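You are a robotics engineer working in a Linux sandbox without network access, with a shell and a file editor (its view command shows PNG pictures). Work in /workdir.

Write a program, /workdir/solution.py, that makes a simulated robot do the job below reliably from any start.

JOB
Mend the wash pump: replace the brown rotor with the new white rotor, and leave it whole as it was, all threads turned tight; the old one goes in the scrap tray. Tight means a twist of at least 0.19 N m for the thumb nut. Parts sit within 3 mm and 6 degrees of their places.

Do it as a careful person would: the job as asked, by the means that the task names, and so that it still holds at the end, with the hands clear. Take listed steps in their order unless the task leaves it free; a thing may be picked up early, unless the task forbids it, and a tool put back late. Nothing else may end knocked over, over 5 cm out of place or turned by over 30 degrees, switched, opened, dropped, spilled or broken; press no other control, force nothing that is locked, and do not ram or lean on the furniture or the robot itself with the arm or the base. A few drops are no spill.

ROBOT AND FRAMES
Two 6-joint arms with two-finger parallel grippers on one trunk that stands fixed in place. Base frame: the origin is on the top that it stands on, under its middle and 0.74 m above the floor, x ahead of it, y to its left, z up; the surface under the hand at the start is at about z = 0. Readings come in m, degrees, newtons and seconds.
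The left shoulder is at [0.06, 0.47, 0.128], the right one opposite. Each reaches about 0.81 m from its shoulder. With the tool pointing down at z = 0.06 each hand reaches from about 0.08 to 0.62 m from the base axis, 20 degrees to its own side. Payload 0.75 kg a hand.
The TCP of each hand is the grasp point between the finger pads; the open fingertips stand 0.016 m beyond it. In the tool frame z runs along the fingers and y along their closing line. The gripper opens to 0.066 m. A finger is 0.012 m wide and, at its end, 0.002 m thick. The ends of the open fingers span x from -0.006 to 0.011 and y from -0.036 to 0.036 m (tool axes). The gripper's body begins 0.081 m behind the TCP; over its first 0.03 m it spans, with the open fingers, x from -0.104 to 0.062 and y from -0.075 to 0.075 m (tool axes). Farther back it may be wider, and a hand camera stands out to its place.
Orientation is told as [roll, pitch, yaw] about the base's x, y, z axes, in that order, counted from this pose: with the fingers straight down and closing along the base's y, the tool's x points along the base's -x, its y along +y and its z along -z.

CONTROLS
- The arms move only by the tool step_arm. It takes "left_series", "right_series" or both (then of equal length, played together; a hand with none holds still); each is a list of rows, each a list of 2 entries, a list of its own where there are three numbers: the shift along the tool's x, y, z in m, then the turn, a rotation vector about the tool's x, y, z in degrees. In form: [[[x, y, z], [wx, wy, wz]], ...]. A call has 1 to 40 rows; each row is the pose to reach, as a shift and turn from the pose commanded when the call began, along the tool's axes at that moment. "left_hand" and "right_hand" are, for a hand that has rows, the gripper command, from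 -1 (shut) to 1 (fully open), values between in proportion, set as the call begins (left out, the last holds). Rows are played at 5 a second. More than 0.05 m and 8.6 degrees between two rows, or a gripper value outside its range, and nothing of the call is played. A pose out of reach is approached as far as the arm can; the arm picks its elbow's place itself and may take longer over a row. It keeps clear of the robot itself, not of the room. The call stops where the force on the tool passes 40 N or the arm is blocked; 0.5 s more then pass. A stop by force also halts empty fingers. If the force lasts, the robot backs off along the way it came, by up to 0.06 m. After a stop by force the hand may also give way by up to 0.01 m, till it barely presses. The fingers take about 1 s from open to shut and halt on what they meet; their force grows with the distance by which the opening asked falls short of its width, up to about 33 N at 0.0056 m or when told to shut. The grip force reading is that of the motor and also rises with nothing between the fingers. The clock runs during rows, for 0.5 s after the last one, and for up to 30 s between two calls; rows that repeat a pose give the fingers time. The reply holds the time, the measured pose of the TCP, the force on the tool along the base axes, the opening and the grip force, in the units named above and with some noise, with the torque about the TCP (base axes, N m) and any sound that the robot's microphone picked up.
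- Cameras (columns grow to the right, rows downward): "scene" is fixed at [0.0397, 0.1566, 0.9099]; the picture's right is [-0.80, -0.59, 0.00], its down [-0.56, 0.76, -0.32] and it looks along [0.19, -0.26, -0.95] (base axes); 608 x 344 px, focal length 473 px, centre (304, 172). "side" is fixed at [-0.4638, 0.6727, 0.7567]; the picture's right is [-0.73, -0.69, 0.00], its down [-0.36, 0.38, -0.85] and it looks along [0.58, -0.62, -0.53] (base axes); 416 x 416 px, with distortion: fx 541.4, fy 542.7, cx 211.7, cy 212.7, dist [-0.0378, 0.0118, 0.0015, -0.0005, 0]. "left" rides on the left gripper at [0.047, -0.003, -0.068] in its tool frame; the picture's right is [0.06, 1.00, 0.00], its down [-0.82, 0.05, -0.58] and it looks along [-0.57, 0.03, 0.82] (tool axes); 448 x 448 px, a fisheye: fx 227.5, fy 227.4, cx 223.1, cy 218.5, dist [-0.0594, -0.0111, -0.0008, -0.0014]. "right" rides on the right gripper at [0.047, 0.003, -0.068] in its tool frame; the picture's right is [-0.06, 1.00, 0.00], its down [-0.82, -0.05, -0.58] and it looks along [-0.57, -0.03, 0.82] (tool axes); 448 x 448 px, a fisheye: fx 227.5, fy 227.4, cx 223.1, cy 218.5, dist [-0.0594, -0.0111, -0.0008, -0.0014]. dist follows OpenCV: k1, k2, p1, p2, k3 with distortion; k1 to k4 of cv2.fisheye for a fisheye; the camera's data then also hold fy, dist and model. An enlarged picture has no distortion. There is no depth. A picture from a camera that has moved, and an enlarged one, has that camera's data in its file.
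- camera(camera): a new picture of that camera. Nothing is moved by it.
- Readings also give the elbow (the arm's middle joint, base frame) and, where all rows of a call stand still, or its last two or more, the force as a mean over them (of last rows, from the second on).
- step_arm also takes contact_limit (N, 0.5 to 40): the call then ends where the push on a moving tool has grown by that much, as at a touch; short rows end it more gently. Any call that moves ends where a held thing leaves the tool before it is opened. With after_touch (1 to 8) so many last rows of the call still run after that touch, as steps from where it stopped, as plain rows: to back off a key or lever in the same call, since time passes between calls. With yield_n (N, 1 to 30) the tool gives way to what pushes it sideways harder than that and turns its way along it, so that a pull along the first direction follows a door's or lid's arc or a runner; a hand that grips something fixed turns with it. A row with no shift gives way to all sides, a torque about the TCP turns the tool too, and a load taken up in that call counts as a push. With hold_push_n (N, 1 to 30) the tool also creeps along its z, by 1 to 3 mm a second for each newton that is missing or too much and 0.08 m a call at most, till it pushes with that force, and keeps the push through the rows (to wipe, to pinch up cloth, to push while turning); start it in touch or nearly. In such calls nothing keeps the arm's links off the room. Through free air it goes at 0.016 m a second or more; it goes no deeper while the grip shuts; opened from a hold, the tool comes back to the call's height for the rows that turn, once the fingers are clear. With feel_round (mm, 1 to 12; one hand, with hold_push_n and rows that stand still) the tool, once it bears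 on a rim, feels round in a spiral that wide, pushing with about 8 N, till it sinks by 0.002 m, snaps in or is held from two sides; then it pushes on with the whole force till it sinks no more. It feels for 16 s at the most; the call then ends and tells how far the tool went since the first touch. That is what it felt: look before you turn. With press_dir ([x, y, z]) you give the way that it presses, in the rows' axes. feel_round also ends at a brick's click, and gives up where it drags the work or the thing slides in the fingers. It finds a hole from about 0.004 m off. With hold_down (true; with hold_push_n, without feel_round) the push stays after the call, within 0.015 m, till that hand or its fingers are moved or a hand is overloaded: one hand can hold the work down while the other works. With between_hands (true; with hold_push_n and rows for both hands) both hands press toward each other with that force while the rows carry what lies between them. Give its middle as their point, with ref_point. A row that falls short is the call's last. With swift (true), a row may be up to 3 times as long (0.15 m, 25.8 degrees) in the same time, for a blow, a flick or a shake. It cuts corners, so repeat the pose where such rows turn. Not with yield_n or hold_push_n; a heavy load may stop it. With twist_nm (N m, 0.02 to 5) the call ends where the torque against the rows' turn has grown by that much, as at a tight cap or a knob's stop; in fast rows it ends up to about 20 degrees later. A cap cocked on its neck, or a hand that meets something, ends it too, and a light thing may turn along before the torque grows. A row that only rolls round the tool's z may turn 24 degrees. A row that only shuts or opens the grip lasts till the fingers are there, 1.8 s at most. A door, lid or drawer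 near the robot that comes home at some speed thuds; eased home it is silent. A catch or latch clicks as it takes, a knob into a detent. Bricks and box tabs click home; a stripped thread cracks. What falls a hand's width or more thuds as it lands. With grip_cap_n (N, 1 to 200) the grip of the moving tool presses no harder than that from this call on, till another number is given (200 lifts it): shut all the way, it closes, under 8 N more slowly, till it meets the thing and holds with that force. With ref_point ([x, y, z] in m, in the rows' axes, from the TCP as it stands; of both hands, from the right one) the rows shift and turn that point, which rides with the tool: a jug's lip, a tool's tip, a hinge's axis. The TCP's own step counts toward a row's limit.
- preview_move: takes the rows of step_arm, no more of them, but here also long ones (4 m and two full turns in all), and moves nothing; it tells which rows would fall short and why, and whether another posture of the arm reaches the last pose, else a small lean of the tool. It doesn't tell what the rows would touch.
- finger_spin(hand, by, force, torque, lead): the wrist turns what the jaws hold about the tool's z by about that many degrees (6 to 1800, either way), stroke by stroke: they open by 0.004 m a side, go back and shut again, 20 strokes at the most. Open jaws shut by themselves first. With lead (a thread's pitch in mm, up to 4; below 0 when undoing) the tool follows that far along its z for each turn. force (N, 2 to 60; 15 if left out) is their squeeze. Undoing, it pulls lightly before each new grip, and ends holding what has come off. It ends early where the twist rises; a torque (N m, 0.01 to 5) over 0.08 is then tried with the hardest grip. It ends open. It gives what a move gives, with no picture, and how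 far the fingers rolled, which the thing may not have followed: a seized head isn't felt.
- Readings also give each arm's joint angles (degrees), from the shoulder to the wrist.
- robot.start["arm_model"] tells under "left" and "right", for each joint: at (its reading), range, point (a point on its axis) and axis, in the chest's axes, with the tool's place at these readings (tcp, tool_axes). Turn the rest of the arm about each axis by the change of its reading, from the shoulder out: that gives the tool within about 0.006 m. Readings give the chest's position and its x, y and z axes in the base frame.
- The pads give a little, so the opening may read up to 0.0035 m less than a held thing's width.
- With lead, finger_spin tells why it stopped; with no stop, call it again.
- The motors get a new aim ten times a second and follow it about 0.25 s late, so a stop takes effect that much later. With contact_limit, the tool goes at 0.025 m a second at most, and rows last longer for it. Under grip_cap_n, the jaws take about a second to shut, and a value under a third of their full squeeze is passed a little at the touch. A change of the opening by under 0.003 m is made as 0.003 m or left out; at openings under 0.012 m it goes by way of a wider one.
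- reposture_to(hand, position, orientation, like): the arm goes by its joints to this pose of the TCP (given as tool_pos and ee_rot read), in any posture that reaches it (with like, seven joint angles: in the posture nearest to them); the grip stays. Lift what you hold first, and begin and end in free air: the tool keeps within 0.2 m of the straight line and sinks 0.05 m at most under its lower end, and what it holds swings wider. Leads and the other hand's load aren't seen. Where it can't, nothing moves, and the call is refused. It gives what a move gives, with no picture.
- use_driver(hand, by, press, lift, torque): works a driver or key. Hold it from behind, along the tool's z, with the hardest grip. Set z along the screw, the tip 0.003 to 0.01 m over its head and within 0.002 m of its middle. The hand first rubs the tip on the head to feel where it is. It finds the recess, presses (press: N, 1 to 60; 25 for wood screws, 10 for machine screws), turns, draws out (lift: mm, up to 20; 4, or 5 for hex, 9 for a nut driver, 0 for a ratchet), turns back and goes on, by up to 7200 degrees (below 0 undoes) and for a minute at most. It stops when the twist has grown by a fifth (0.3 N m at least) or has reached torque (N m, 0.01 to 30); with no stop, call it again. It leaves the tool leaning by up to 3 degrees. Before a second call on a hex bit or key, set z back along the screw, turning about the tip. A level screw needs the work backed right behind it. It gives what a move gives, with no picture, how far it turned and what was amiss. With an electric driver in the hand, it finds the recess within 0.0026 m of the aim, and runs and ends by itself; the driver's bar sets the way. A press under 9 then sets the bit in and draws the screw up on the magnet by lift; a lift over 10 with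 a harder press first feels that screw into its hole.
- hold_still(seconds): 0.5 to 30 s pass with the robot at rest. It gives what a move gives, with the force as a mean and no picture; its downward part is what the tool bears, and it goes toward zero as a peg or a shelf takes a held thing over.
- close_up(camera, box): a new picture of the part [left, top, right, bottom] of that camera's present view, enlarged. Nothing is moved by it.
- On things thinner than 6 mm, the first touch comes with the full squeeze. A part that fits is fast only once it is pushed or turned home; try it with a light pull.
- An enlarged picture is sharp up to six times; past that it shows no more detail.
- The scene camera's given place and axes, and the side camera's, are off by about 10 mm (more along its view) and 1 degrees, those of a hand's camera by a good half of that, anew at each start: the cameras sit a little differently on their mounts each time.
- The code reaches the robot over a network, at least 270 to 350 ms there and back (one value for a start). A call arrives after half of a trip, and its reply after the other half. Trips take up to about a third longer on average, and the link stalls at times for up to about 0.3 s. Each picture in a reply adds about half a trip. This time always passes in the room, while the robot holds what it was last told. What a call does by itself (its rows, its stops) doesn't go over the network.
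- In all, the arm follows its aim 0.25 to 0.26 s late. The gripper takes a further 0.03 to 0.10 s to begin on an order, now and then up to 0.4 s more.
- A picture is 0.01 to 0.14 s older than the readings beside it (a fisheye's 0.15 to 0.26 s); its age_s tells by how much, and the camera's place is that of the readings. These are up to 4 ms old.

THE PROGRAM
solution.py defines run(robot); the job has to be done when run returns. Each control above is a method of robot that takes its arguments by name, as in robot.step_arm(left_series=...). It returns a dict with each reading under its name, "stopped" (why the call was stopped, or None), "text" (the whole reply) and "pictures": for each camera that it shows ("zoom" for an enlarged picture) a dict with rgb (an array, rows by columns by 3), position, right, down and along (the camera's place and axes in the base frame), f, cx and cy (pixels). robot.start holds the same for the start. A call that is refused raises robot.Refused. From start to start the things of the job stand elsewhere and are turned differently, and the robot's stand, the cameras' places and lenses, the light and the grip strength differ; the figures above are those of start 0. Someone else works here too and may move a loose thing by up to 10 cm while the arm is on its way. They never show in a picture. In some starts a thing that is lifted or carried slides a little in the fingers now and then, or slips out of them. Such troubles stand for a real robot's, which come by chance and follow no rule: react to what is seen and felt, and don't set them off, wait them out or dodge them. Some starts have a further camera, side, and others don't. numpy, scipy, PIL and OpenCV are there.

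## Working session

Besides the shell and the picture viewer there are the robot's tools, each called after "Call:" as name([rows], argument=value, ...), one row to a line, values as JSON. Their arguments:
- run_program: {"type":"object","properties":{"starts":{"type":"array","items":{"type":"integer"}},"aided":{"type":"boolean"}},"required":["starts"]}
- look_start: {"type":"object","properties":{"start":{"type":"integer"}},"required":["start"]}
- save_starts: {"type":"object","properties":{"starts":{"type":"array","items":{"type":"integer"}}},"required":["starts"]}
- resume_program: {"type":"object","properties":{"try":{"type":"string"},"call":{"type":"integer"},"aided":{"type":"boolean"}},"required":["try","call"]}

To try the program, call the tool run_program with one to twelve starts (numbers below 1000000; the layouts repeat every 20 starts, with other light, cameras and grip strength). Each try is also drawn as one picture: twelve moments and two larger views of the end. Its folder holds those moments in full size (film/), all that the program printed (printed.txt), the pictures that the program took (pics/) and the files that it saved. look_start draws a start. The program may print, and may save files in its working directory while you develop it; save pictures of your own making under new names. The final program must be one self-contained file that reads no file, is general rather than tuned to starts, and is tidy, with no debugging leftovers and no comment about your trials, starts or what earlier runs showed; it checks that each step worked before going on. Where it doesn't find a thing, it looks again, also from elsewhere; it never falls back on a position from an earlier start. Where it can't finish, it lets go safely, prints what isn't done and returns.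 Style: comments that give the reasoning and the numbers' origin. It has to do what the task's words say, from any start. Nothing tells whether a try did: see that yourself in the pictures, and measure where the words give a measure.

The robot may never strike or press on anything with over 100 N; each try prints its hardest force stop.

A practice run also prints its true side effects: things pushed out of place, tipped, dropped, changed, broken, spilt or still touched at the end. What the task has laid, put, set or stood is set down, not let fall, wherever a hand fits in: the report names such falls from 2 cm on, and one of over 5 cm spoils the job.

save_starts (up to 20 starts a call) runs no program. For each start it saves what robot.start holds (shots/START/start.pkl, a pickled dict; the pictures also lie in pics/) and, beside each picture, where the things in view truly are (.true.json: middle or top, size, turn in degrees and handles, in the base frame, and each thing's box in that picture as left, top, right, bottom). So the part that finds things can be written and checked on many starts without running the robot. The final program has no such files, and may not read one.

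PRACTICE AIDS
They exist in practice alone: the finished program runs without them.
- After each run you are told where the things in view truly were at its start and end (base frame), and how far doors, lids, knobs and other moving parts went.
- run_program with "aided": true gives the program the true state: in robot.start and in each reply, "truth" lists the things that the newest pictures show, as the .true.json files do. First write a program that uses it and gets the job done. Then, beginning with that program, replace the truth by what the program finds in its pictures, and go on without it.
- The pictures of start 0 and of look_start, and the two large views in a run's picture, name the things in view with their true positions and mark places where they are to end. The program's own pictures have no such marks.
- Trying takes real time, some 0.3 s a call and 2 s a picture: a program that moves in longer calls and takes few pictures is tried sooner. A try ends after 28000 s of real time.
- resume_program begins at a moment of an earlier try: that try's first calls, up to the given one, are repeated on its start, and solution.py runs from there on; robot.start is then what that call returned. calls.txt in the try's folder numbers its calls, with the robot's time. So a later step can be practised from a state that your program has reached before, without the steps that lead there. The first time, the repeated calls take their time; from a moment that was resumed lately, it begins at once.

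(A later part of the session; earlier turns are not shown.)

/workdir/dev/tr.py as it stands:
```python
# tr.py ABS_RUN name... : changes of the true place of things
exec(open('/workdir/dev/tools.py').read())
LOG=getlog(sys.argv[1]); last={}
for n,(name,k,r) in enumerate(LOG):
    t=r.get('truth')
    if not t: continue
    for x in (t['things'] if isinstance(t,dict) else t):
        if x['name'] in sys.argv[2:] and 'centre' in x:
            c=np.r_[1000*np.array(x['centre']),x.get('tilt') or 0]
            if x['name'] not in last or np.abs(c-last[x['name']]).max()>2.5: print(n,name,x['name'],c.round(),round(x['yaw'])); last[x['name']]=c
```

Call:
run_program(starts=[80,84,86,88,90,91,93,94,96,97,98,99], aided=true)

```text
start 80: the program ran to its end; ended at 1695 s after 577 calls; force stops 0; side effects: none; picture: runs/022_start80/film.png
truly, at the start (base frame, m): pump motor middle [0.156, 0.03, 0.055], turned -90.0 degrees; white rotor middle [0.29, 0.13, 0.023], turned -134.0 degrees; diffuser ring middle [0.17, 0.03, 0.071], turned -90.0 degrees; pump housing middle [0.186, 0.03, 0.086], turned -90.0 degrees; thumb nut middle [0.17, 0.082, 0.097], turned -90.0 degrees; thumb nut middle [0.17, -0.022, 0.097], turned -90.0 degrees; brown rotor middle [0.17, 0.03, 0.055], turned -90.0 degrees; scrap top [0.274, -0.157, 0.004], turned -77.0 degrees; scrap tray middle [0.274, -0.157, 0.015], turned -77.0 degrees; leaflet middle [0.496, -0.004, 0.133], turned -81.0 degrees
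truly, at the end (base frame, m): pump motor middle [0.156, 0.03, 0.055], turned -91.0 degrees; white rotor middle [0.171, 0.03, 0.055], turned -141.0 degrees; pump housing middle [0.186, 0.029, 0.086], turned -91.0 degrees; thumb nut middle [0.171, 0.082, 0.097], turned 172.0 degrees; thumb nut middle [0.169, -0.022, 0.097], turned 145.0 degrees; brown rotor middle [0.268, -0.152, 0.027], turned -111.0 degrees; scrap top [0.274, -0.156, 0.004], turned -77.0 degrees; scrap tray middle [0.274, -0.156, 0.015], turned -77.0 degrees
injected slip diffuser ringtop; trying again
The pump is mended; twist on the nuts: 0.38 N m and 0.32 N m
real 3133 cpu 61

start 84: the program ran to its end; ended at 1581 s after 551 calls; force stops 0; side effects: none; picture: runs/022_start84/film.png
truly, at the start (base frame, m): pump motor middle [0.256, 0.08, 0.055], turned -90.0 degrees; white rotor middle [0.381, 0.216, 0.023], turned 173.0 degrees; diffuser ring middle [0.27, 0.08, 0.071], turned -90.0 degrees; pump housing middle [0.286, 0.08, 0.086], turned -90.0 degrees; thumb nut middle [0.27, 0.132, 0.097], turned -90.0 degrees; thumb nut middle [0.27, 0.028, 0.097], turned -90.0 degrees; brown rotor middle [0.27, 0.08, 0.055], turned -90.0 degrees; scrap top [0.314, -0.162, 0.004], turned -104.0 degrees; scrap tray middle [0.314, -0.162, 0.015], turned -104.0 degrees; leaflet middle [0.596, 0.031, 0.133], turned -85.0 degrees
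truly, at the end (base frame, m): pump motor middle [0.256, 0.08, 0.055], turned -91.0 degrees; white rotor middle [0.271, 0.079, 0.055], turned 149.0 degrees; pump housing middle [0.287, 0.079, 0.086], turned -91.0 degrees; thumb nut middle [0.271, 0.132, 0.097], turned -178.0 degrees; thumb nut middle [0.269, 0.028, 0.097], turned 22.0 degrees; brown rotor middle [0.313, -0.159, 0.027], turned -109.0 degrees; scrap top [0.314, -0.162, 0.004], turned -105.0 degrees; scrap tray middle [0.314, -0.162, 0.015], turned -105.0 degrees
injected slip second thumb nutcarry; trying again
The pump is mended; twist on the nuts: 0.34 N m and 0.30 N m
real 2965 cpu 90

start 86: the program ran to its end; ended at 2146 s after 743 calls; force stops 0; side effects: none; picture: runs/022_start86/film.png
truly, at the start (base frame, m): pump motor middle [0.206, 0.03, 0.055], turned -90.0 degrees; white rotor middle [0.332, -0.035, 0.023], turned -126.0 degrees; diffuser ring middle [0.22, 0.03, 0.071], turned -90.0 degrees; pump housing middle [0.236, 0.03, 0.086], turned -90.0 degrees; thumb nut middle [0.22, 0.082, 0.097], turned -90.0 degrees; thumb nut middle [0.22, -0.022, 0.097], turned -90.0 degrees; brown rotor middle [0.22, 0.03, 0.055], turned -90.0 degrees; scrap top [0.34, -0.218, 0.004], turned -90.0 degrees; leaflet middle [0.523, 0.112, 0.133], turned -81.0 degrees; scrap tray middle [0.34, -0.218, 0.015], turned -90.0 degrees
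truly, at the end (base frame, m): pump motor middle [0.206, 0.03, 0.055], turned -91.0 degrees; pump housing middle [0.204, 0.03, 0.086], turned 89.0 degrees; thumb nut middle [0.221, 0.082, 0.097], turned 151.0 degrees; thumb nut middle [0.219, -0.022, 0.097], turned -156.0 degrees; brown rotor middle [0.342, -0.177, 0.027], turned -86.0 degrees; scrap top [0.34, -0.218, 0.004], turned -90.0 degrees; scrap tray middle [0.34, -0.218, 0.015], turned -90.0 degrees; leaflet middle [0.523, 0.112, 0.133], turned -81.0 degrees
injected slip housingcarry; trying again
injected slip brown rotorcarry; trying again
injected slip white rotorcarry; trying again
The pump is mended; twist on the nuts: 0.36 N m and 0.35 N m
real 4037 cpu 149

start 88: the program ran to its end; ended at 3256 s after 882 calls; force stops 0; side effects: none; picture: runs/022_start88/film.png
truly, at the start (base frame, m): pump motor middle [0.256, 0.13, 0.055], turned -90.0 degrees; white rotor middle [0.168, 0.05, 0.023], turned 107.0 degrees; pump housing middle [0.286, 0.13, 0.086], turned -90.0 degrees; thumb nut middle [0.27, 0.182, 0.097], turned -90.0 degrees; thumb nut middle [0.27, 0.078, 0.097], turned -90.0 degrees; scrap top [0.301, -0.148, 0.004], turned -116.0 degrees; scrap tray middle [0.301, -0.148, 0.015], turned -116.0 degrees; leaflet middle [0.653, 0.18, 0.133], turned -85.0 degrees
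truly, at the end (base frame, m): pump motor middle [0.255, 0.13, 0.055], turned -89.0 degrees; white rotor middle [0.168, 0.05, 0.023], turned 107.0 degrees; diffuser ring middle [0.27, 0.13, 0.071], turned -88.0 degrees; pump housing middle [0.375, 0.424, 0.021], turned -24.0 degrees; thumb nut middle [0.249, 0.289, 0.007], turned 10.0 degrees; thumb nut middle [0.247, 0.352, 0.007], turned 72.0 degrees; scrap top [0.301, -0.148, 0.004], turned -116.0 degrees; scrap tray middle [0.301, -0.148, 0.015], turned -116.0 degrees
injected slip housingcarry; trying again
the housing is nowhere to be seen; trying again
something is in the way under the housing; trying again
the housing is nowhere to be seen; trying again
the fingers have not closed on the housing; trying again
the fingers have not closed on the housing; trying again
Stopped, since the fingers have not closed on the housing. Not done: take off the housing, take off the diffuser ring, put the brown rotor in the scrap tray, put in the white rotor, put in the diffuser ring, put in the housing, screw on the first thumb nut, screw on the second thumb nut, check that the first thumb nut is tight, take the hands away.
real 5428 cpu 1127

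start 90: the program ran to its end; ended at 2025 s after 671 calls; force stops 0; side effects: wj rotor worn was dropped, not set down; picture: runs/022_start90/film.png
truly, at the start (base frame, m): pump motor middle [0.256, 0.03, 0.055], turned -90.0 degrees; white rotor middle [0.069, -0.068, 0.023], turned -33.0 degrees; diffuser ring middle [0.27, 0.03, 0.071], turned -90.0 degrees; pump housing middle [0.286, 0.03, 0.086], turned -90.0 degrees; thumb nut middle [0.27, 0.082, 0.097], turned -90.0 degrees; thumb nut middle [0.27, -0.022, 0.097], turned -90.0 degrees; brown rotor middle [0.27, 0.03, 0.055], turned -90.0 degrees; scrap top [0.358, -0.138, 0.004], turned 13.0 degrees; scrap tray middle [0.358, -0.138, 0.015], turned 13.0 degrees; leaflet middle [0.588, 0.079, 0.133], turned -98.0 degrees
truly, at the end (base frame, m): pump motor middle [0.255, 0.029, 0.055], turned -90.0 degrees; white rotor middle [0.04, -0.09, 0.014], turned -21.0 degrees; diffuser ring middle [0.162, 0.175, 0.013], turned -83.0 degrees; pump housing middle [0.336, 0.273, 0.028], turned -90.0 degrees; thumb nut middle [0.241, 0.192, 0.007], turned -117.0 degrees; thumb nut middle [0.21, 0.239, 0.007], turned 67.0 degrees; brown rotor middle [0.04, -0.043, 0.014], turned -109.0 degrees; scrap top [0.358, -0.138, 0.004], turned 13.0 degrees; scrap tray middle [0.358, -0.138, 0.015], turned 13.0 degrees
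the first thumb nut has slipped out of the fingers; trying again
injected slip second thumb nutcarry; trying again
injected slip brown rotorcarry; trying again
the brown rotor is nowhere to be seen; trying again
the brown rotor is nowhere to be seen; trying again
Stopped, since the brown rotor is nowhere to be seen. Not done: put the brown rotor in the scrap tray, put in the white rotor, put in the diffuser ring, put in the housing, screw on the first thumb nut, screw on the second thumb nut, check that the first thumb nut is tight, take the hands away.
real 3472 cpu 414

start 91: the program ran to its end; ended at 2017 s after 726 calls; force stops 0; side effects: none; picture: runs/022_start91/film.png
truly, at the start (base frame, m): pump motor middle [0.256, 0.13, 0.055], turned -90.0 degrees; white rotor middle [0.409, 0.112, 0.023], turned -76.0 degrees; diffuser ring middle [0.27, 0.13, 0.071], turned -90.0 degrees; pump housing middle [0.286, 0.13, 0.086], turned -90.0 degrees; thumb nut middle [0.27, 0.182, 0.097], turned -90.0 degrees; thumb nut middle [0.27, 0.078, 0.097], turned -90.0 degrees; brown rotor middle [0.27, 0.13, 0.055], turned -90.0 degrees; scrap top [0.453, -0.037, 0.004], turned -80.0 degrees; scrap tray middle [0.453, -0.037, 0.015], turned -80.0 degrees; leaflet middle [0.641, 0.077, 0.133], turned -90.0 degrees
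truly, at the end (base frame, m): pump motor middle [0.256, 0.13, 0.055], turned -91.0 degrees; white rotor middle [0.27, 0.13, 0.055], turned -90.0 degrees; pump housing middle [0.286, 0.129, 0.086], turned -91.0 degrees; thumb nut middle [0.271, 0.182, 0.097], turned -94.0 degrees; thumb nut middle [0.269, 0.078, 0.097], turned 178.0 degrees; brown rotor middle [0.451, -0.034, 0.027], turned -142.0 degrees; scrap top [0.454, -0.038, 0.004], turned -79.0 degrees
injected slip first thumb nutcarry; trying again
injected slip diffuser ringtop; trying again
injected slip brown rotorcarry; trying again
The pump is mended; twist on the nuts: 0.38 N m and 0.33 N m
real 3784 cpu 152

start 93: the program ran to its end; ended at 1710 s after 574 calls; force stops 0; side effects: none; picture: runs/022_start93/film.png
truly, at the start (base frame, m): pump motor middle [0.256, 0.08, 0.055], turned -90.0 degrees; white rotor middle [0.137, 0.128, 0.023], turned 77.0 degrees; diffuser ring middle [0.27, 0.08, 0.071], turned -90.0 degrees; pump housing middle [0.286, 0.08, 0.086], turned -90.0 degrees; thumb nut middle [0.27, 0.132, 0.097], turned -90.0 degrees; thumb nut middle [0.27, 0.028, 0.097], turned -90.0 degrees; brown rotor middle [0.27, 0.08, 0.055], turned -90.0 degrees; scrap top [0.328, -0.17, 0.004], turned -83.0 degrees; scrap tray middle [0.328, -0.17, 0.015], turned -83.0 degrees; leaflet middle [0.551, 0.018, 0.133], turned -82.0 degrees
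truly, at the end (base frame, m): pump motor middle [0.256, 0.08, 0.055], turned -91.0 degrees; white rotor middle [0.271, 0.08, 0.055], turned 88.0 degrees; diffuser ring middle [0.271, 0.079, 0.071], turned -91.0 degrees; pump housing middle [0.287, 0.079, 0.086], turned -91.0 degrees; thumb nut middle [0.271, 0.132, 0.097], turned 150.0 degrees; thumb nut middle [0.269, 0.028, 0.097], turned -116.0 degrees; brown rotor middle [0.323, -0.171, 0.027], turned -112.0 degrees; scrap top [0.328, -0.17, 0.004], turned -83.0 degrees; scrap tray middle [0.328, -0.17, 0.015], turned -83.0 degrees
injected slip white rotortop; trying again
The pump is mended; twist on the nuts: 0.30 N m and 0.31 N m
real 3155 cpu 62

start 94: the program ran to its end; ended at 2081 s after 714 calls; force stops 0; side effects: none; picture: runs/022_start94/film.png
truly, at the start (base frame, m): pump motor middle [0.256, 0.13, 0.055], turned -90.0 degrees; white rotor middle [0.102, -0.04, 0.023], turned -34.0 degrees; pump housing middle [0.286, 0.13, 0.086], turned -90.0 degrees; thumb nut middle [0.27, 0.182, 0.097], turned -90.0 degrees; thumb nut middle [0.27, 0.078, 0.097], turned -90.0 degrees; brown rotor middle [0.27, 0.13, 0.055], turned -90.0 degrees; scrap top [0.364, -0.123, 0.004], turned -101.0 degrees; scrap tray middle [0.364, -0.123, 0.015], turned -101.0 degrees; leaflet middle [0.608, 0.014, 0.133], turned -80.0 degrees
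truly, at the end (base frame, m): pump motor middle [0.256, 0.13, 0.055], turned -91.0 degrees; white rotor middle [0.27, 0.13, 0.055], turned -21.0 degrees; pump housing middle [0.286, 0.129, 0.086], turned -91.0 degrees; thumb nut middle [0.271, 0.182, 0.097], turned 85.0 degrees; thumb nut middle [0.269, 0.078, 0.097], turned 143.0 degrees; brown rotor middle [0.368, -0.126, 0.027], turned -114.0 degrees; scrap top [0.364, -0.123, 0.004], turned -101.0 degrees; scrap tray middle [0.364, -0.123, 0.015], turned -101.0 degrees
injected slip second thumb nuttop; trying again
the housing has slipped out of the fingers; trying again
the brown rotor does not come free; trying again
the brown rotor does not come free; trying again
The pump is mended; twist on the nuts: 0.32 N m and 0.34 N m
real 4001 cpu 174

start 96: the program ran to its end; ended at 2203 s after 756 calls; force stops 0; side effects: none; picture: runs/022_start96/film.png
truly, at the start (base frame, m): pump motor middle [0.156, 0.03, 0.055], turned -90.0 degrees; white rotor middle [-0.073, -0.117, 0.023], turned -5.0 degrees; diffuser ring middle [0.17, 0.03, 0.071], turned -90.0 degrees; pump housing middle [0.186, 0.03, 0.086], turned -90.0 degrees; thumb nut middle [0.17, 0.082, 0.097], turned -90.0 degrees; thumb nut middle [0.17, -0.022, 0.097], turned -90.0 degrees; brown rotor middle [0.17, 0.03, 0.055], turned -90.0 degrees; scrap top [0.262, -0.177, 0.004], turned -109.0 degrees; scrap tray middle [0.262, -0.177, 0.015], turned -109.0 degrees; leaflet middle [0.52, 0.047, 0.133], turned -99.0 degrees
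truly, at the end (base frame, m): pump motor middle [0.156, 0.03, 0.055], turned -91.0 degrees; white rotor middle [0.17, 0.031, 0.055], turned -95.0 degrees; diffuser ring middle [0.17, 0.029, 0.071], turned -91.0 degrees; pump housing middle [0.187, 0.029, 0.086], turned -91.0 degrees; thumb nut middle [0.171, 0.082, 0.097], turned -127.0 degrees; thumb nut middle [0.169, -0.022, 0.097], turned 93.0 degrees; brown rotor middle [0.266, -0.175, 0.027], turned 157.0 degrees; scrap top [0.262, -0.177, 0.004], turned -109.0 degrees; scrap tray middle [0.262, -0.177, 0.015], turned -109.0 degrees
injected slip first thumb nuttop; trying again
the fingers have lost the first thumb nut; trying again
injected slip brown rotorcarry; trying again
the housing has slipped out of the fingers; trying again
The pump is mended; twist on the nuts: 0.34 N m and 0.34 N m
real 4122 cpu 166

start 97: the program ran to its end; ended at 1762 s after 612 calls; force stops 0; side effects: none; picture: runs/022_start97/film.png
truly, at the start (base frame, m): pump motor middle [0.256, 0.08, 0.055], turned -90.0 degrees; white rotor middle [0.177, -0.13, 0.023], turned 161.0 degrees; diffuser ring middle [0.27, 0.08, 0.071], turned -90.0 degrees; pump housing middle [0.286, 0.08, 0.086], turned -90.0 degrees; thumb nut middle [0.27, 0.132, 0.097], turned -90.0 degrees; thumb nut middle [0.27, 0.028, 0.097], turned -90.0 degrees; brown rotor middle [0.27, 0.08, 0.055], turned -90.0 degrees; scrap top [0.338, -0.138, 0.004], turned -85.0 degrees; scrap tray middle [0.338, -0.138, 0.015], turned -85.0 degrees; leaflet middle [0.561, -0.015, 0.133], turned -80.0 degrees
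truly, at the end (base frame, m): pump motor middle [0.256, 0.08, 0.055], turned -91.0 degrees; white rotor middle [0.269, 0.08, 0.055], turned 158.0 degrees; pump housing middle [0.286, 0.079, 0.086], turned -91.0 degrees; thumb nut middle [0.271, 0.132, 0.097], turned -21.0 degrees; thumb nut middle [0.269, 0.028, 0.097], turned 176.0 degrees; brown rotor middle [0.341, -0.141, 0.027], turned -113.0 degrees; scrap top [0.338, -0.138, 0.004], turned -85.0 degrees; scrap tray middle [0.338, -0.138, 0.015], turned -85.0 degrees
injected slip first thumb nutcarry; trying again
injected slip brown rotortop; trying again
The pump is mended; twist on the nuts: 0.33 N m and 0.34 N m
real 3455 cpu 127

start 98: the program ran to its end; ended at 1703 s after 597 calls; force stops 0; side effects: none; picture: runs/022_start98/film.png
truly, at the start (base frame, m): pump motor middle [0.156, 0.13, 0.055], turned -90.0 degrees; white rotor middle [0.198, 0.021, 0.023], turned 103.0 degrees; pump housing middle [0.186, 0.13, 0.086], turned -90.0 degrees; thumb nut middle [0.17, 0.182, 0.097], turned -90.0 degrees; thumb nut middle [0.17, 0.078, 0.097], turned -90.0 degrees; scrap top [0.214, -0.132, 0.004], turned -108.0 degrees; scrap tray middle [0.214, -0.132, 0.015], turned -108.0 degrees
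truly, at the end (base frame, m): pump motor middle [0.156, 0.13, 0.055], turned -91.0 degrees; white rotor middle [0.17, 0.129, 0.055], turned 115.0 degrees; pump housing middle [0.186, 0.129, 0.086], turned -91.0 degrees; thumb nut middle [0.171, 0.182, 0.097], turned 163.0 degrees; thumb nut middle [0.169, 0.078, 0.097], turned -74.0 degrees; brown rotor middle [0.212, -0.129, 0.027], turned -104.0 degrees; scrap top [0.214, -0.132, 0.004], turned -108.0 degrees; scrap tray middle [0.214, -0.132, 0.015], turned -108.0 degrees
injected slip housingtop; trying again
injected slip white rotortop; trying again
The pump is mended; twist on the nuts: 0.38 N m and 0.32 N m
real 3261 cpu 70

start 99: the program ran to its end; ended at 1601 s after 581 calls; force stops 0; side effects: none; picture: runs/022_start99/film.png
truly, at the start (base frame, m): pump motor middle [0.256, 0.08, 0.055], turned -90.0 degrees; white rotor middle [0.099, -0.131, 0.023], turned 88.0 degrees; diffuser ring middle [0.27, 0.08, 0.071], turned -90.0 degrees; pump housing middle [0.286, 0.08, 0.086], turned -90.0 degrees; thumb nut middle [0.27, 0.132, 0.097], turned -90.0 degrees; thumb nut middle [0.27, 0.028, 0.097], turned -90.0 degrees; scrap top [0.326, -0.088, 0.004], turned 81.0 degrees; scrap tray middle [0.326, -0.088, 0.015], turned 81.0 degrees; leaflet middle [0.545, -0.003, 0.133], turned -82.0 degrees
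truly, at the end (base frame, m): pump motor middle [0.256, 0.08, 0.055], turned -90.0 degrees; white rotor middle [0.099, -0.131, 0.023], turned 88.0 degrees; diffuser ring middle [0.316, 0.283, 0.013], turned -91.0 degrees; pump housing middle [0.267, 0.364, 0.028], turned -90.0 degrees; thumb nut middle [0.25, 0.252, 0.007], turned 72.0 degrees; thumb nut middle [0.186, 0.252, 0.007], turned 71.0 degrees; brown rotor middle [0.264, 0.083, 0.077], turned -96.0 degrees; scrap top [0.326, -0.088, 0.004], turned 81.0 degrees
injected slip diffuser ringtop; trying again
injected slip brown rotortop; trying again
the brown rotor is nowhere to be seen; trying again
the brown rotor is nowhere to be seen; trying again
Stopped, since the brown rotor is nowhere to be seen. Not done: put the brown rotor in the scrap tray, put in the white rotor, put in the diffuser ring, put in the housing, screw on the first thumb nut, screw on the second thumb nut, check that the first thumb nut is tight, take the hands away.
real 2453 cpu 283
```

```bash
cd /workdir; grep -v "stroke\|twist" runs/022_start86/notes.txt | cut -c1-300 | sed -n '12,100p'; python dev/tr.py /workdir/runs/022_start86 "pump housing"
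```

```text
#67 t=152 STEP 2 find the scrap tray
#71 t=161 STEP 3 find bare bench for the parts
#75 t=168 STEP 4 take off the first thumb nut
#75 t=168 find first thumb nut
#116 PLAN {('white rotor', 0): np.str_('carry'), ('brown rotor', 0): np.str_('carry'), ('housing', 1): np.str_('carry')}
#116 t=298 lift left first thumb nut
#119 t=303 park left
#126 t=322 find first thumb nut
#131 t=331 STEP 5 take off the second thumb nut
#131 t=331 find second thumb nut
#173 t=468 lift left second thumb nut
#176 t=472 park left
#183 t=493 find second thumb nut
#188 t=503 STEP 6 take off the housing
#188 t=503 find housing
#204 t=552 lift left housing
#212 INJECT housing carry [190.91  57.87 192.61] 0.0
injected slip housingcarry; trying again
#212 t=569 back_off left
#213 t=572 find housing
#217 t=578 identify left housing 
#222 identify housing [201.54  75.8   79.36] | t58 y149 z69 0.84/0.67 c0.87/0.70 160 | t117 y-147 z70 0.41/0.28 c0.90/0.64 -167 | t1 y-15 z7 0.42/0.37 c0.86/0.60 -129
#226 t=607 plan_righting left housing
#235 t=635 lift left housing
#238 t=640 park left
#246 t=666 find housing
#250 t=671 STEP 7 take off the diffuser ring
#250 t=671 find diffuser ring
#266 t=719 lift left diffuser ring
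#269 t=723 park left
#277 t=748 find diffuser ring
#281 t=753 STEP 8 put the brown rotor in the scrap tray
#281 t=753 find brown rotor
#298 t=802 lift right brown rotor
#306 INJECT brown rotor carry [203.09  -6.82 144.17] 0.0
injected slip brown rotorcarry; trying again
#306 t=818 back_off right
#307 t=821 find brown rotor
#307 t=821 identify right brown rotor  
#316 t=837 identify right brown rotor 
#322 identify brown rotor [167.9  -80.01  13.98] | t91 y102 z14 0.67/0.76 c0.69/0.75 78
#331 t=872 plan_righting right brown rotor
#339 t=900 lift right brown rotor
#341 t=903 park right
#350 t=932 find brown rotor
#353 t=935 identify right brown rotor 
#358 identify brown rotor [ 244.34 -156.83   38.16] | t1 y0 z0 0.91/0.79 c0.84/0.94 145 | t29 y-0 z2 0.61/0.39 c0.94/0.97 -5
#371 t=986 lift right brown rotor
#373 t=989 scrap right
#384 t=1017 find brown rotor
#391 t=1027 STEP 9 put in the white rotor
#391 t=1027 find white rotor
#394 check white rotor [112.14 -64.46 -31.59   0.46  -0.33  -2.92]
#401 t=1056 lift right white rotor
#408 INJECT white rotor carry [289.9  -28.7   82.53] 0.0
injected slip white rotorcarry; trying again
#408 t=1070 back_off right
#410 t=1075 find white rotor
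#417 t=1095 identify left white rotor 
#423 identify white rotor [200.38  32.31 106.38] | t34 y-7 z75 0.64/0.31 c0.88/0.63 -57 | t0 y-0 z60 0.59/0.18 c0.97/0.59 -86 | t78 y171 z3 0.57/0.57 c0.89/0.47 -2 | t40 y0 z72 0.46/0.28 c0.87/0.52 -119
#425 t=1122 identify right white rotor 
#431 identify white rotor [347.43 -22.31  14.85] | t76 y94 z6 0.83/0.74 c0.49/0.39 57
#434 check white rotor [ 98.89 -47.49 -24.32  56.89  63.83  74.79]
#434 t=1142 plan_righting right white rotor
#442 t=1172 lift right white rotor
#444 t=1174 park right
#454 t=1204 find white rotor
#457 t=1207 identify right white rotor 
#462 identify white rotor [ 251.55 -156.82   38.51] | t0 y-0 z1 0.99/0.87 c1.00/0.79 177
#465 check white rotor [  33.58 -174.41  -31.73    0.49   -0.27   -2.94]
#473 t=1256 lift right white rotor
#475 t=1259 seat right
#491 down white rotor [-0.25 -0.32 22.53  0.16 -0.18 -0.27]
#494 down white rotor [ 0.81  0.49 -0.15  0.37 -0.25 -0.26]
#496 t=1337 find white rotor
#503 check white rotor [ 0.77 -0.28 -0.19 -0.43 -0.24  9.78]
#503 t=1351 STEP 10 put in the diffuser ring
#503 t=1351 find diffuser ring
#506 check diffuser ring [ 78.42 138.07 -57.83  -0.26  -0.1   -1.3 ]
#513 t=1380 lift left diffuser ring
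#515 t=1383 seat left
#526 down diffuser ring [-0.14 -0.24 12.36 -0.06 -0.08 -0.38]
#529 down diffuser ring [ 0.56 -0.94  0.06 -0.2  -0.02 -0.42]
#531 t=1432 find diffuser ring
#536 check diffuser ring [ 0.12 -0.97 -0.09 -0.26 -0.06 -0.47]
#536 t=1436 STEP 11 put in the housing
#536 t=1436 find housing
#539 check housing [  52.75  269.1   -58.07    0.39   -0.18 -175.78]
#549 t=1484 lift left housing
0 start pump housing [236.  30.  86.   0.] -90
205 step_arm pump housing [236.  31.  93.   0.] -89
206 step_arm pump housing [236.  31. 149.   0.] -89
208 step_arm pump housing [235.  32. 198.   0.] -89
209 step_arm pump housing [220.  72. 193.   0.] -89
210 step_arm pump housing [225.  95.  94.  58.] -124
236 step_arm pump housing [224.  99. 102.  57.] -124
237 step_arm pump housing [224.  98. 158.  57.] -124
239 step_arm pump housing [291. 296.  66.   1.] -86
241 step_arm pump housing [291. 296.  46.   1.] -86
242 step_arm pump housing [289. 296.  39.   1.] -86
243 step_arm pump housing [289. 300.  37.   0.] -86
244 step_arm pump housing [290. 300.  28.   0.] -86
550 step_arm pump housing [289. 301.  52.   0.] -86
552 step_arm pump housing [239. 161. 162.   1.] 16
553 step_arm pump housing [208.  32. 160.   1.] 90
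554 step_arm pump housing [206.  30. 157.   1.] 90
555 step_arm pump housing [205.  29. 160.   1.] 90
559 step_arm pump housing [204.  30. 134.   1.] 90
560 step_arm pump housing [207.  31. 134.   1.] 90
561 step_arm pump housing [205.  28. 135.   0.] 90
562 step_arm pump housing [204.  29. 131.   1.] 90
564 step_arm pump housing [204.  29. 122.   0.] 90
567 step_arm pump housing [204.  28.  87.   0.] 90
```

```bash
cd /workdir && grep -v "stroke\|twist\|identify [lr]" runs/022_start88/notes.txt | cut -c1-300 | sed -n '12,100p'; python dev/tr.py /workdir/runs/022_start88 "pump housing"
```

```text
#87 t=232 park left
#94 t=250 find first thumb nut
#99 t=259 STEP 5 take off the second thumb nut
#99 t=259 find second thumb nut
#139 t=382 lift left second thumb nut
#142 t=386 park left
#149 t=406 find second thumb nut
#154 t=415 STEP 6 take off the housing
#154 t=415 find housing
#168 t=452 lift left housing
#176 INJECT housing carry [275.3  147.47 191.93] 0.0
injected slip housingcarry; trying again
#176 t=468 back_off left
#177 t=470 find housing
#186 identify housing [300.6  112.71   8.37] | t28 y144 z-9 0.61/0.34 c0.47/0.32 -103 | t34 y147 z-10 0.59/0.63 c0.43/0.38 -28 | t17 y141 z-21 0.55/0.57 c0.58/0.49 -40 | t24 y138 z-14 0.52/0.32 c0.49/0.31 -76
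#197 identify housing [300.96 112.72   6.02] | t1 y-40 z-14 0.48/0.35 c0.56/0.23 -156 | t1 y36 z-10 0.46/0.42 c0.50/0.33 -133 | t1 y141 z-10 0.46/0.42 c0.52/0.35 -134 | t107 y-15 z36 0.43/0.38 c0.28/0.45 -186
#198 t=561 calibrate right
#220 identify housing [231.79 -82.2   37.19] | t80 y169 z34 0.42/0.28 c0.75/0.41 -270 | t115 y-14 z46 0.49/0.21 c0.59/0.18 -318 | t65 y-169 z29 0.42/0.20 c0.65/0.26 -365 | t115 y140 z52 0.44/0.15 c0.51/0.14 -434
#232 identify housing [304.1  137.22  41.98] | t119 y58 z52 0.60/0.48 c0.20/0.11 -132 | t1 y141 z-8 0.46/0.36 c0.49/0.27 -140 | t101 y18 z49 0.48/0.40 c0.24/0.19 -142 | t93 y3 z43 0.60/0.46 c0.20/0.26 -165
#248 identify housing [311.1   87.55  15.63] | t41 y-82 z0 0.51/0.29 c0.28/0.46 -181 | t0 y-40 z-3 0.48/0.61 c0.38/0.39 -108 | t130 y-28 z58 0.43/0.27 c0.36/0.20 -307 | t97 y-160 z43 0.40/0.28 c0.26/0.15 -245
#256 identify housing [ 243.86 -118.56   30.68] | t65 y148 z22 0.41/0.23 c0.82/0.52 -240 | t86 y167 z29 0.41/0.29 c0.72/0.59 -216
#267 identify housing [267.33 144.58  67.1 ] | t85 y80 z65 0.46/0.24 c0.40/0.18 -287 | t128 y-6 z66 0.46/0.35 c0.22/0.30 -198 | t100 y2 z57 0.41/0.36 c0.24/0.27 -224
the housing is nowhere to be seen; trying again
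#281 t=876 back_off left
#281 t=876 find housing
#289 identify housing [303.82 106.77  14.74] | t27 y33 z-3 0.66/0.42 c0.42/0.37 -113 | t30 y26 z-11 0.69/0.43 c0.35/0.34 -69 | t38 y39 z-8 0.58/0.45 c0.34/0.58 -86 | t14 y37 z-16 0.51/0.34 c0.52/0.44 -151
#300 identify housing [296.86 116.57  22.79] | t121 y-32 z33 0.44/0.19 c0.26/0.22 -257 | t1 y-39 z-11 0.48/0.50 c0.54/0.22 -138 | t1 y142 z-7 0.45/0.45 c0.51/0.27 -138 | t73 y16 z20 0.54/0.32 c0.16/0.29 -229
#308 identify housing [221.27 -80.33  37.05] | t115 y-12 z46 0.49/0.18 c0.62/0.36 -297 | t115 y154 z53 0.49/0.18 c0.53/0.36 -323 | t65 y172 z32 0.43/0.22 c0.54/0.43 -319
#320 identify housing [301.54 134.74  46.66] | t115 y49 z55 0.59/0.36 c0.23/0.24 -156 | t21 y64 z-8 0.46/0.37 c0.35/0.36 -188 | t118 y-178 z59 0.46/0.28 c0.21/0.12 -230 | t103 y16 z46 0.43/0.35 c0.22/0.15 -236
#325 identify housing [28.68 86.81 34.08] | t133 y-150 z48 0.77/0.74 c0.84/0.92 223 | t54 y175 z49 0.42/0.24 c0.90/0.93 -169
#329 t=1120 plan_righting left housing
#339 t=1184 lift left housing
#341 t=1186 park left
something is in the way under the housing; trying again
#349 t=1217 back_off left
#350 t=1220 park left
#358 t=1242 find housing
#366 identify housing [385.97 294.94  37.  ] | t140 y99 z52 0.85/0.99 c0.72/1.00 320 | t118 y118 z44 0.42/0.24 c0.83/0.76 -196
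#369 t=1275 plan_righting left housing
#377 t=1315 lift left housing
#379 t=1318 park left
#387 t=1344 find housing
#395 identify housing [104.71 277.85  35.6 ] | t135 y75 z50 0.93/0.98 c0.97/0.98 393 | t135 y-105 z49 0.88/0.91 c0.92/0.90 320
#398 t=1373 plan_righting left housing
#408 t=1423 lift left housing
#410 t=1425 park left
#419 t=1455 find housing
#427 identify housing [390.86 285.54  34.59] | t135 y-151 z49 0.88/0.84 c0.92/0.91 301
#430 t=1489 plan_righting left housing
#437 t=1522 lift left housing
#439 t=1525 park left
#447 t=1549 find housing
#455 identify housing [344.58 426.25  34.31] | t135 y82 z49 0.96/0.85 c0.98/0.89 323 | t129 y-100 z41 0.47/0.81 c0.91/0.78 69
#458 t=1576 plan_righting left housing
#466 t=1614 lift left housing
#468 t=1617 park left
#476 t=1640 find housing
#488 identify housing [346.04 121.71  20.49] | t29 y-28 z3 0.42/0.28 c0.38/0.56 -241 | t40 y-20 z-3 0.41/0.19 c0.21/0.61 -300
#494 identify housing [253.25 -97.08  53.5 ] | t104 y-21 z58 0.54/0.39 c0.58/0.59 -129 | t104 y34 z64 0.52/0.27 c0.49/0.59 -207 | t104 y-58 z67 0.46/0.24 c0.48/0.48 -268 | t104 y-177 z23 0.42/0.40 c0.69/0.90 -149
#505 identify housing [306.91 114.93  16.31] | t1 y-33 z-4 0.59/0.44 c0.32/0.13 -131 | t0 y-142 z-12 0.48/0.21 c0.44/0.27 -208
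#512 identify housing [246.75 -82.1   54.82] | t93 y2 z56 0.58/0.41 c0.63/0.76 -80 | t93 y176 z33 0.51/0.33 c0.67/0.73 -180 | t93 y-148 z54 0.53/0.22 c0.53/0.77 -190 | t93 y-10 z47 0.52/0.23 c0.54/0.78 -208
#527 identify housing [296.08  89.59  44.26] | t118 y-124 z54 0.42/0.51 c0.32/0.26 -123 | t40 y-90 z-6 0.45/0.41 c0.30/0.40 -169 | t96 y-163 z50 0.44/0.36 c0.25/0.09 -249 | t1 y-38 z-3 0.42/0.45 c0.49/0.33 -155
#543 identify housing [314.5  117.78  29.23] | t95 y1 z31 0.55/0.37 c0.23/0.49 -140 | t131 y151 z51 0.49/0.30 c0.28/0.52 -150 | t94 y4 z22 0.54/0.30 c0.37/0.59 -160 | t46 y-9 z26 0.42/0.26 c0.21/0.38 -230
#551 identify housing [267.54 113.08  34.34] | t84 y-165 z32 0.54/0.44 c0.19/0.33 -186 | t91 y27 z44 0.43/0.25 c0.24/0.14 -260 | t0 y-17 z3 0.43/0.28 c0.26/0.32 -278
#556 identify housing [390.67 288.27  38.48] | t27 y142 z21 0.48/0.47 c0.71/0.75 -82 | t42 y150 z26 0.46/0.46 c0.80/0.70 -110 | t0 y-21 z3 0.41/0.47 c0.83/0.78 -123 | t8 y140 z18 0.42/0.45 c0.69/0.70 -157
the housing is nowhere to be seen; trying again
#566 t=2018 back_off left
#566 t=2018 find housing
#574 identify housing [391.15 288.82  34.65] | t135 y28 z49 0.91/0.91 c0.99/1.00 371 | t128 y-148 z51 0.41/0.81 c0.79/0.92 72
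#577 t=2055 plan_righting left housing
#583 t=2084 lift left housing
#585 t=2086 park left
#594 t=2116 find housing
#603 identify housing [150.96 253.74  35.15] | t135 y26 z49 0.93/0.91 c1.00/0.96 359 | t37 y-150 z20 0.47/0.90 c0.91/0.87 144 | t21 y36 z11 0.47/0.45 c0.82/0.63 -119
#606 t=2150 plan_righting left housing
#613 t=2185 lift left housing
#615 t=2188 park left
#624 t=2217 find housing
#633 identify housing [389.77 285.85  28.58] | t131 y34 z42 0.43/0.46 c0.75/0.78 -97
#639 identify housing [346.17  96.55  16.87] | t27 y26 z-1 0.55/0.30 c0.36/0.47 -212 | t23 y22 z6 0.42/0.28 c0.29/0.45 -348 | t121 y119 z71 0.41/0.29 c0.20/0.47 -299 | t15 y21 z1 0.42/0.29 c0.30/0.48 -349
#645 identify housing [245.55 -67.03  54.18] | t90 y-1 z54 0.63/0.45 c0.45/0.65 -76 | t90 y-2 z54 0.59/0.44 c0.46/0.75 -96 | t90 y178 z40 0.53/0.47 c0.56/0.82 -91 | t90 y-2 z37 0.47/0.32 c0.57/0.73 -188
#670 identify housing [299.36 118.56   8.99] | t19 y-37 z-10 0.67/0.41 c0.45/0.54 -61 | t18 y-44 z-14 0.62/0.44 c0.48/0.33 -63 | t38 y-46 z-8 0.63/0.39 c0.30/0.42 -78 | t33 y-43 z-12 0.58/0.23 c0.51/0.21 -157
#686 identify housing [302.67 108.7    5.56] | t37 y150 z-10 0.62/0.61 c0.40/0.35 -38 | t17 y141 z-20 0.56/0.37 c0.57/0.27 -99 | t23 y145 z-8 0.54/0.20 c0.52/0.32 -117 | t36 y133 z-4 0.52/0.41 c0.41/0.24 -94
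#694 identify housing [271.21 115.31  37.23] | t97 y-166 z40 0.51/0.30 c0.49/0.31 -183 | t90 y88 z54 0.52/0.29 c0.32/0.06 -249 | t79 y24 z35 0.45/0.45 c0.21/0.18 -210
#699 identify housing [389.31 288.67  35.11] | t135 y28 z49 0.93/0.94 c0.87/0.87 370 | t20 y-38 z22 0.58/0.56 c0.87/0.66 -3 | t135 y-29 z49 0.56/0.46 c0.84/0.56 -76 | t2 y150 z3 0.54/0.35 c0.87/0.58 -169
#702 t=2631 plan_righting left housing
#709 t=2665 lift left housing
#711 t=2668 park left
#720 t=2698 find housing
0 start pump housing [286. 130.  86.   0.] -90
169 step_arm pump housing [286. 131.  95.   0.] -90
170 step_arm pump housing [284. 132. 148.   0.] -90
172 step_arm pump housing [283. 132. 189.   1.] -90
173 step_arm pump housing [262. 166. 192.   1.] -90
174 step_arm pump housing [ 21.  80.  29. 164.] -73
237 step_arm pump housing [  0.  90.  21. 135.] -58
340 step_arm pump housing [  1.  89.  45. 136.] -59
342 step_arm pump housing [229. 228. 148. 139.] -11
343 step_arm pump housing [362. 291.  74. 109.] 32
345 step_arm pump housing [362. 291.  53. 109.] 32
346 step_arm pump housing [362. 291.  48. 109.] 32
347 step_arm pump housing [358. 292.  42. 108.] 33
348 step_arm pump housing [357. 296.  41. 107.] 33
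349 step_arm pump housing [357. 298.  38. 111.] 30
350 step_arm pump housing [357. 297.  77. 111.] 30
351 step_arm pump housing [354. 298.  68. 111.] 15
353 step_arm pump housing [357. 297.  54. 112.] 14
354 step_arm pump housing [354. 298.  46. 111.] 15
355 step_arm pump housing [353. 300.  37. 113.] 13
356 step_arm pump housing [349. 305.  23. 140.] 11
378 step_arm pump housing [348. 306.  47. 140.] 10
380 step_arm pump housing [111. 272.  83.  84.] 11
382 step_arm pump housing [111. 271.  62.  84.] 11
383 step_arm pump housing [110. 273.  57.  83.] 12
384 step_arm pump housing [107. 273.  47.  84.] 12
385 step_arm pump housing [ 79. 283.  21. 137.] -14
409 step_arm pump housing [ 78. 284.  45. 135.] -13
411 step_arm pump housing [352. 296.  64. 126.] -64
413 step_arm pump housing [356. 294.  47. 126.] -64
414 step_arm pump housing [354. 297.  39. 126.] -64
415 step_arm pump housing [354. 299.  36. 127.] -64
416 step_arm pump housing [354. 299.  24. 127.] -64
417 step_arm pump housing [354. 296.  21. 135.] -62
438 step_arm pump housing [355. 299.  44. 135.] -60
440 step_arm pump housing [313. 435.  59. 127.] -10
442 step_arm pump housing [313. 436.  39. 127.] -9
443 step_arm pump housing [311. 439.  32. 127.] -9
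444 step_arm pump housing [315. 439.  22. 130.] -8
445 step_arm pump housing [315. 437.  21. 135.] -6
467 step_arm pump housing [313. 439.  44. 135.] -6
469 step_arm pump housing [355. 299.  63. 125.] -65
471 step_arm pump housing [354. 297.  43. 126.] -65
472 step_arm pump housing [354. 300.  35. 126.] -65
473 step_arm pump housing [355. 299.  24. 126.] -65
474 step_arm pump housing [354. 299.  21. 135.] -63
584 step_arm pump housing [355. 303.  44. 135.] -60
586 step_arm pump housing [119. 267.  58. 126.] -65
588 step_arm pump housing [117. 262.  40. 126.] -65
589 step_arm pump housing [117. 265.  34. 126.] -65
590 step_arm pump housing [116. 262.  35. 126.] -65
591 step_arm pump housing [116. 261.  24. 127.] -64
592 step_arm pump housing [117. 260.  21. 135.] -62
614 step_arm pump housing [118. 262.  45. 135.] -62
616 step_arm pump housing [350. 298.  62. 126.] -64
618 step_arm pump housing [354. 293.  47. 126.] -65
619 step_arm pump housing [354. 297.  37. 126.] -64
621 step_arm pump housing [353. 299.  24. 126.] -65
622 step_arm pump housing [352. 299.  21. 135.] -62
710 step_arm pump housing [353. 301.  45. 135.] -61
712 step_arm pump housing [119. 269.  58. 126.] -64
714 step_arm pump housing [116. 265.  39. 127.] -64
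715 step_arm pump housing [117. 267.  33. 126.] -64
716 step_arm pump housing [115. 263.  34. 126.] -64
717 step_arm pump housing [115. 261.  24. 129.] -63
718 step_arm pump housing [115. 261.  21. 135.] -60
740 step_arm pump housing [115. 262.  45. 135.] -60
742 step_arm pump housing [351. 298.  62. 127.] -64
744 step_arm pump housing [355. 294.  47. 126.] -65
745 step_arm pump housing [355. 297.  38. 126.] -64
747 step_arm pump housing [354. 298.  24. 126.] -65
748 step_arm pump housing [353. 297.  21. 135.] -62
768 step_arm pump housing [355. 298.  46. 135.] -62
770 step_arm pump housing [313. 435.  62. 127.] -10
772 step_arm pump housing [313. 436.  41. 127.] -10
773 step_arm pump housing [312. 439.  36. 127.] -10
774 step_arm pump housing [314. 439.  24. 127.] -10
775 step_arm pump housing [314. 439.  21. 135.] -9
796 step_arm pump housing [312. 439.  44. 135.] -9
798 step_arm pump housing [354. 300.  62. 126.] -64
800 step_arm pump housing [355. 299.  43. 126.] -65
801 step_arm pump housing [355. 301.  35. 126.] -65
802 step_arm pump housing [355. 299.  25. 126.] -65
803 step_arm pump housing [355. 298.  21. 135.] -62
824 step_arm pump housing [354. 298.  44. 135.] -62
826 step_arm pump housing [376. 420.  65. 126.] -27
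828 step_arm pump housing [376. 421.  44. 126.] -26
829 step_arm pump housing [373. 423.  36. 127.] -26
830 step_arm pump housing [375. 424.  24. 127.] -27
831 step_arm pump housing [374. 423.  21. 135.] -24
```

```bash
cd /workdir && for s in 90 99 94; do sed -n '/STEP 8/,/STEP 9/p' runs/022_start$s/notes.txt | cut -c1-300 | head -42; python dev/tr.py /workdir/runs/022_start$s "brown rotor" "white rotor" | head -20; done
```

```text
#308 t=838 STEP 8 put the brown rotor in the scrap tray
#308 t=838 find brown rotor
#326 t=890 lift right brown rotor
#332 SOUND heard: thud
#334 INJECT brown rotor carry [241.85  -6.56 154.35] 0.0
injected slip brown rotorcarry; trying again
#334 t=907 back_off right
#335 t=909 find brown rotor
#335 t=909 identify right brown rotor  
#344 t=971 identify right brown rotor 
#350 identify brown rotor [193.69  40.84  10.75] | t141 y173 z40 0.41/0.22 c0.27/0.03 -244 | t164 y174 z48 0.43/0.22 c0.19/0.04 -238
#352 t=1004 identify left brown rotor 
#355 t=1009 identify left brown rotor 
#360 t=1027 identify left brown rotor 
#364 t=1047 identify right brown rotor 
#369 t=1061 identify left brown rotor 
#374 t=1076 identify right brown rotor 
#380 identify brown rotor [ 36.87 -33.73  15.76] | t76 y-168 z7 0.83/0.72 c0.99/0.97 115 | t136 y95 z47 0.44/0.50 c0.96/0.96 -22
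#382 t=1104 identify right brown rotor 
#386 t=1114 identify right brown rotor 
#390 t=1125 identify right brown rotor 
#393 t=1131 identify right brown rotor 
#399 identify brown rotor [ 37.99 -33.02  15.77] | t77 y120 z7 0.82/0.73 c0.89/0.92 110 | t107 y-60 z23 0.62/0.19 c0.72/0.75 -73 | t179 y-180 z44 0.41/0.28 c0.69/0.59 -143
#401 t=1161 identify right brown rotor 
#407 t=1186 identify right brown rotor 
#410 t=1193 identify right brown rotor 
#417 t=1215 identify right brown rotor 
#423 t=1235 identify left brown rotor 
#428 t=1249 identify right brown rotor 
#434 t=1269 identify left brown rotor 
#440 t=1293 identify right brown rotor 
#445 t=1308 identify left brown rotor 
#448 t=1313 identify left brown rotor 
the brown rotor is nowhere to be seen; trying again
#451 t=1324 back_off left
#452 t=1336 find brown rotor
#453 t=1341 identify right brown rotor  
#462 t=1366 identify right brown rotor 
#468 identify brown rotor [193.92  47.68  14.33] | t75 y-129 z5 0.40/0.25 c0.18/0.10 -271 | t98 y-75 z32 0.42/0.32 c0.19/0.05 -233
#470 t=1398 identify left brown rotor 
#473 t=1403 identify left brown rotor 
#478 t=1429 identify left brown rotor 
0 start white rotor [ 69. -68.  23.   0.] -33
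0 start brown rotor [270.  30.  55.   0.] -90
327 step_arm brown rotor [269.  29.  66.   0.] -90
328 step_arm brown rotor [269.  30. 111.   0.] -90
330 step_arm brown rotor [270.  31. 163.   1.] -90
331 step_arm brown rotor [255.  -5. 155.   1.] -90
332 step_arm white rotor [ 40. -90.  14.  76.] -21
332 step_arm brown rotor [ 40. -43.  14.  77.] -109
#251 t=623 STEP 8 put the brown rotor in the scrap tray
#251 t=623 find brown rotor
#267 t=666 lift right brown rotor
#273 INJECT brown rotor top [271.15  66.99 105.72] 0.0
injected slip brown rotortop; trying again
#273 t=679 back_off right
#275 t=684 find brown rotor
#275 t=684 identify right brown rotor  
#284 t=698 identify right brown rotor 
#290 identify brown rotor [259.4   76.99  85.82] | t143 y1 z116 0.51/0.24 c0.90/0.73 -91
#292 t=723 identify left brown rotor 
#298 t=742 identify right brown rotor 
#305 t=758 identify left brown rotor 
#311 identify brown rotor [213.36  78.22  22.96] | t102 y94 z31 0.50/0.51 c0.21/0.18 -145
#313 t=780 identify right brown rotor 
#318 t=796 identify left brown rotor 
#322 t=804 identify left brown rotor 
#324 t=809 identify left brown rotor 
#328 t=823 identify right brown rotor 
#333 t=836 identify right brown rotor 
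#336 t=840 identify right brown rotor 
#339 t=846 identify right brown rotor 
#345 t=869 identify right brown rotor 
#348 t=876 identify right brown rotor 
#355 t=895 identify left brown rotor 
#361 t=918 identify left brown rotor 
#364 t=923 identify left brown rotor 
#367 t=940 identify right brown rotor 
#372 t=953 identify left brown rotor 
#375 t=962 identify left brown rotor 
the brown rotor is nowhere to be seen; trying again
#377 t=968 back_off left
#378 t=972 find brown rotor
#379 t=975 identify right brown rotor  
#388 t=993 identify right brown rotor 
#394 identify brown rotor [259.28  76.33  86.87] | t143 y1 z117 0.52/0.21 c0.94/0.70 -94
#394 t=1014 identify right brown rotor 
#397 t=1021 identify right brown rotor 
#403 t=1036 identify left brown rotor 
#409 identify brown rotor [215.22  76.06  15.16] | t103 y93 z23 0.47/0.54 c0.23/0.13 -108
#409 t=1055 identify left brown rotor 
#412 t=1064 identify right brown rotor 
0 start white rotor [  99. -131.   23.    0.] 88
37 camera brown rotor [270.  80.  55.   0.] -90
268 step_arm brown rotor [270.  79.  64.   1.] -90
269 step_arm brown rotor [271.  79. 106.   0.] -90
271 step_arm brown rotor [264.  83.  77.  26.] -96
#292 t=752 STEP 8 put the brown rotor in the scrap tray
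#292 t=752 find brown rotor
#310 t=808 lift right brown rotor
the brown rotor does not come free; trying again
#315 t=822 back_off right
#317 t=828 find brown rotor
#332 t=863 lift right brown rotor
the brown rotor does not come free; trying again
#337 t=877 back_off right
#339 t=882 find brown rotor
#354 t=917 lift right brown rotor
#357 t=922 scrap right
#372 t=966 find brown rotor
#379 t=978 STEP 9 put in the white rotor
0 start white rotor [102. -40.  23.   0.] -34
0 start brown rotor [270. 130.  55.   0.] -90
311 step_arm brown rotor [270. 130.  65.   1.] -90
312 step_arm brown rotor [270. 129.  99.   1.] -90
313 step_arm brown rotor [271. 131.  55.   0.] -90
333 step_arm brown rotor [271. 131.  66.   0.] -90
334 step_arm brown rotor [270. 129.  98.   1.] -90
335 step_arm brown rotor [270. 131.  59.   1.] -90
336 step_arm brown rotor [270. 131.  55.   0.] -91
355 step_arm brown rotor [270. 131.  65.   1.] -91
356 step_arm brown rotor [271. 130. 105.   1.] -91
359 step_arm brown rotor [ 273. -284.  223.   19.] -134
360 step_arm brown rotor [ 288. -469.  220.   23.] -158
362 step_arm brown rotor [ 372. -124.  122.    2.] -114
363 step_arm brown rotor [ 374. -123.   76.    2.] -114
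365 step_arm brown rotor [ 374. -122.   56.    2.] -114
366 step_arm brown rotor [ 375. -121.   51.    2.] -114
367 step_arm brown rotor [ 371. -124.   42.    1.] -114
369 step_arm brown rotor [ 368. -126.   39.    0.] -113
370 step_arm brown rotor [ 368. -126.   27.    0.] -114
```

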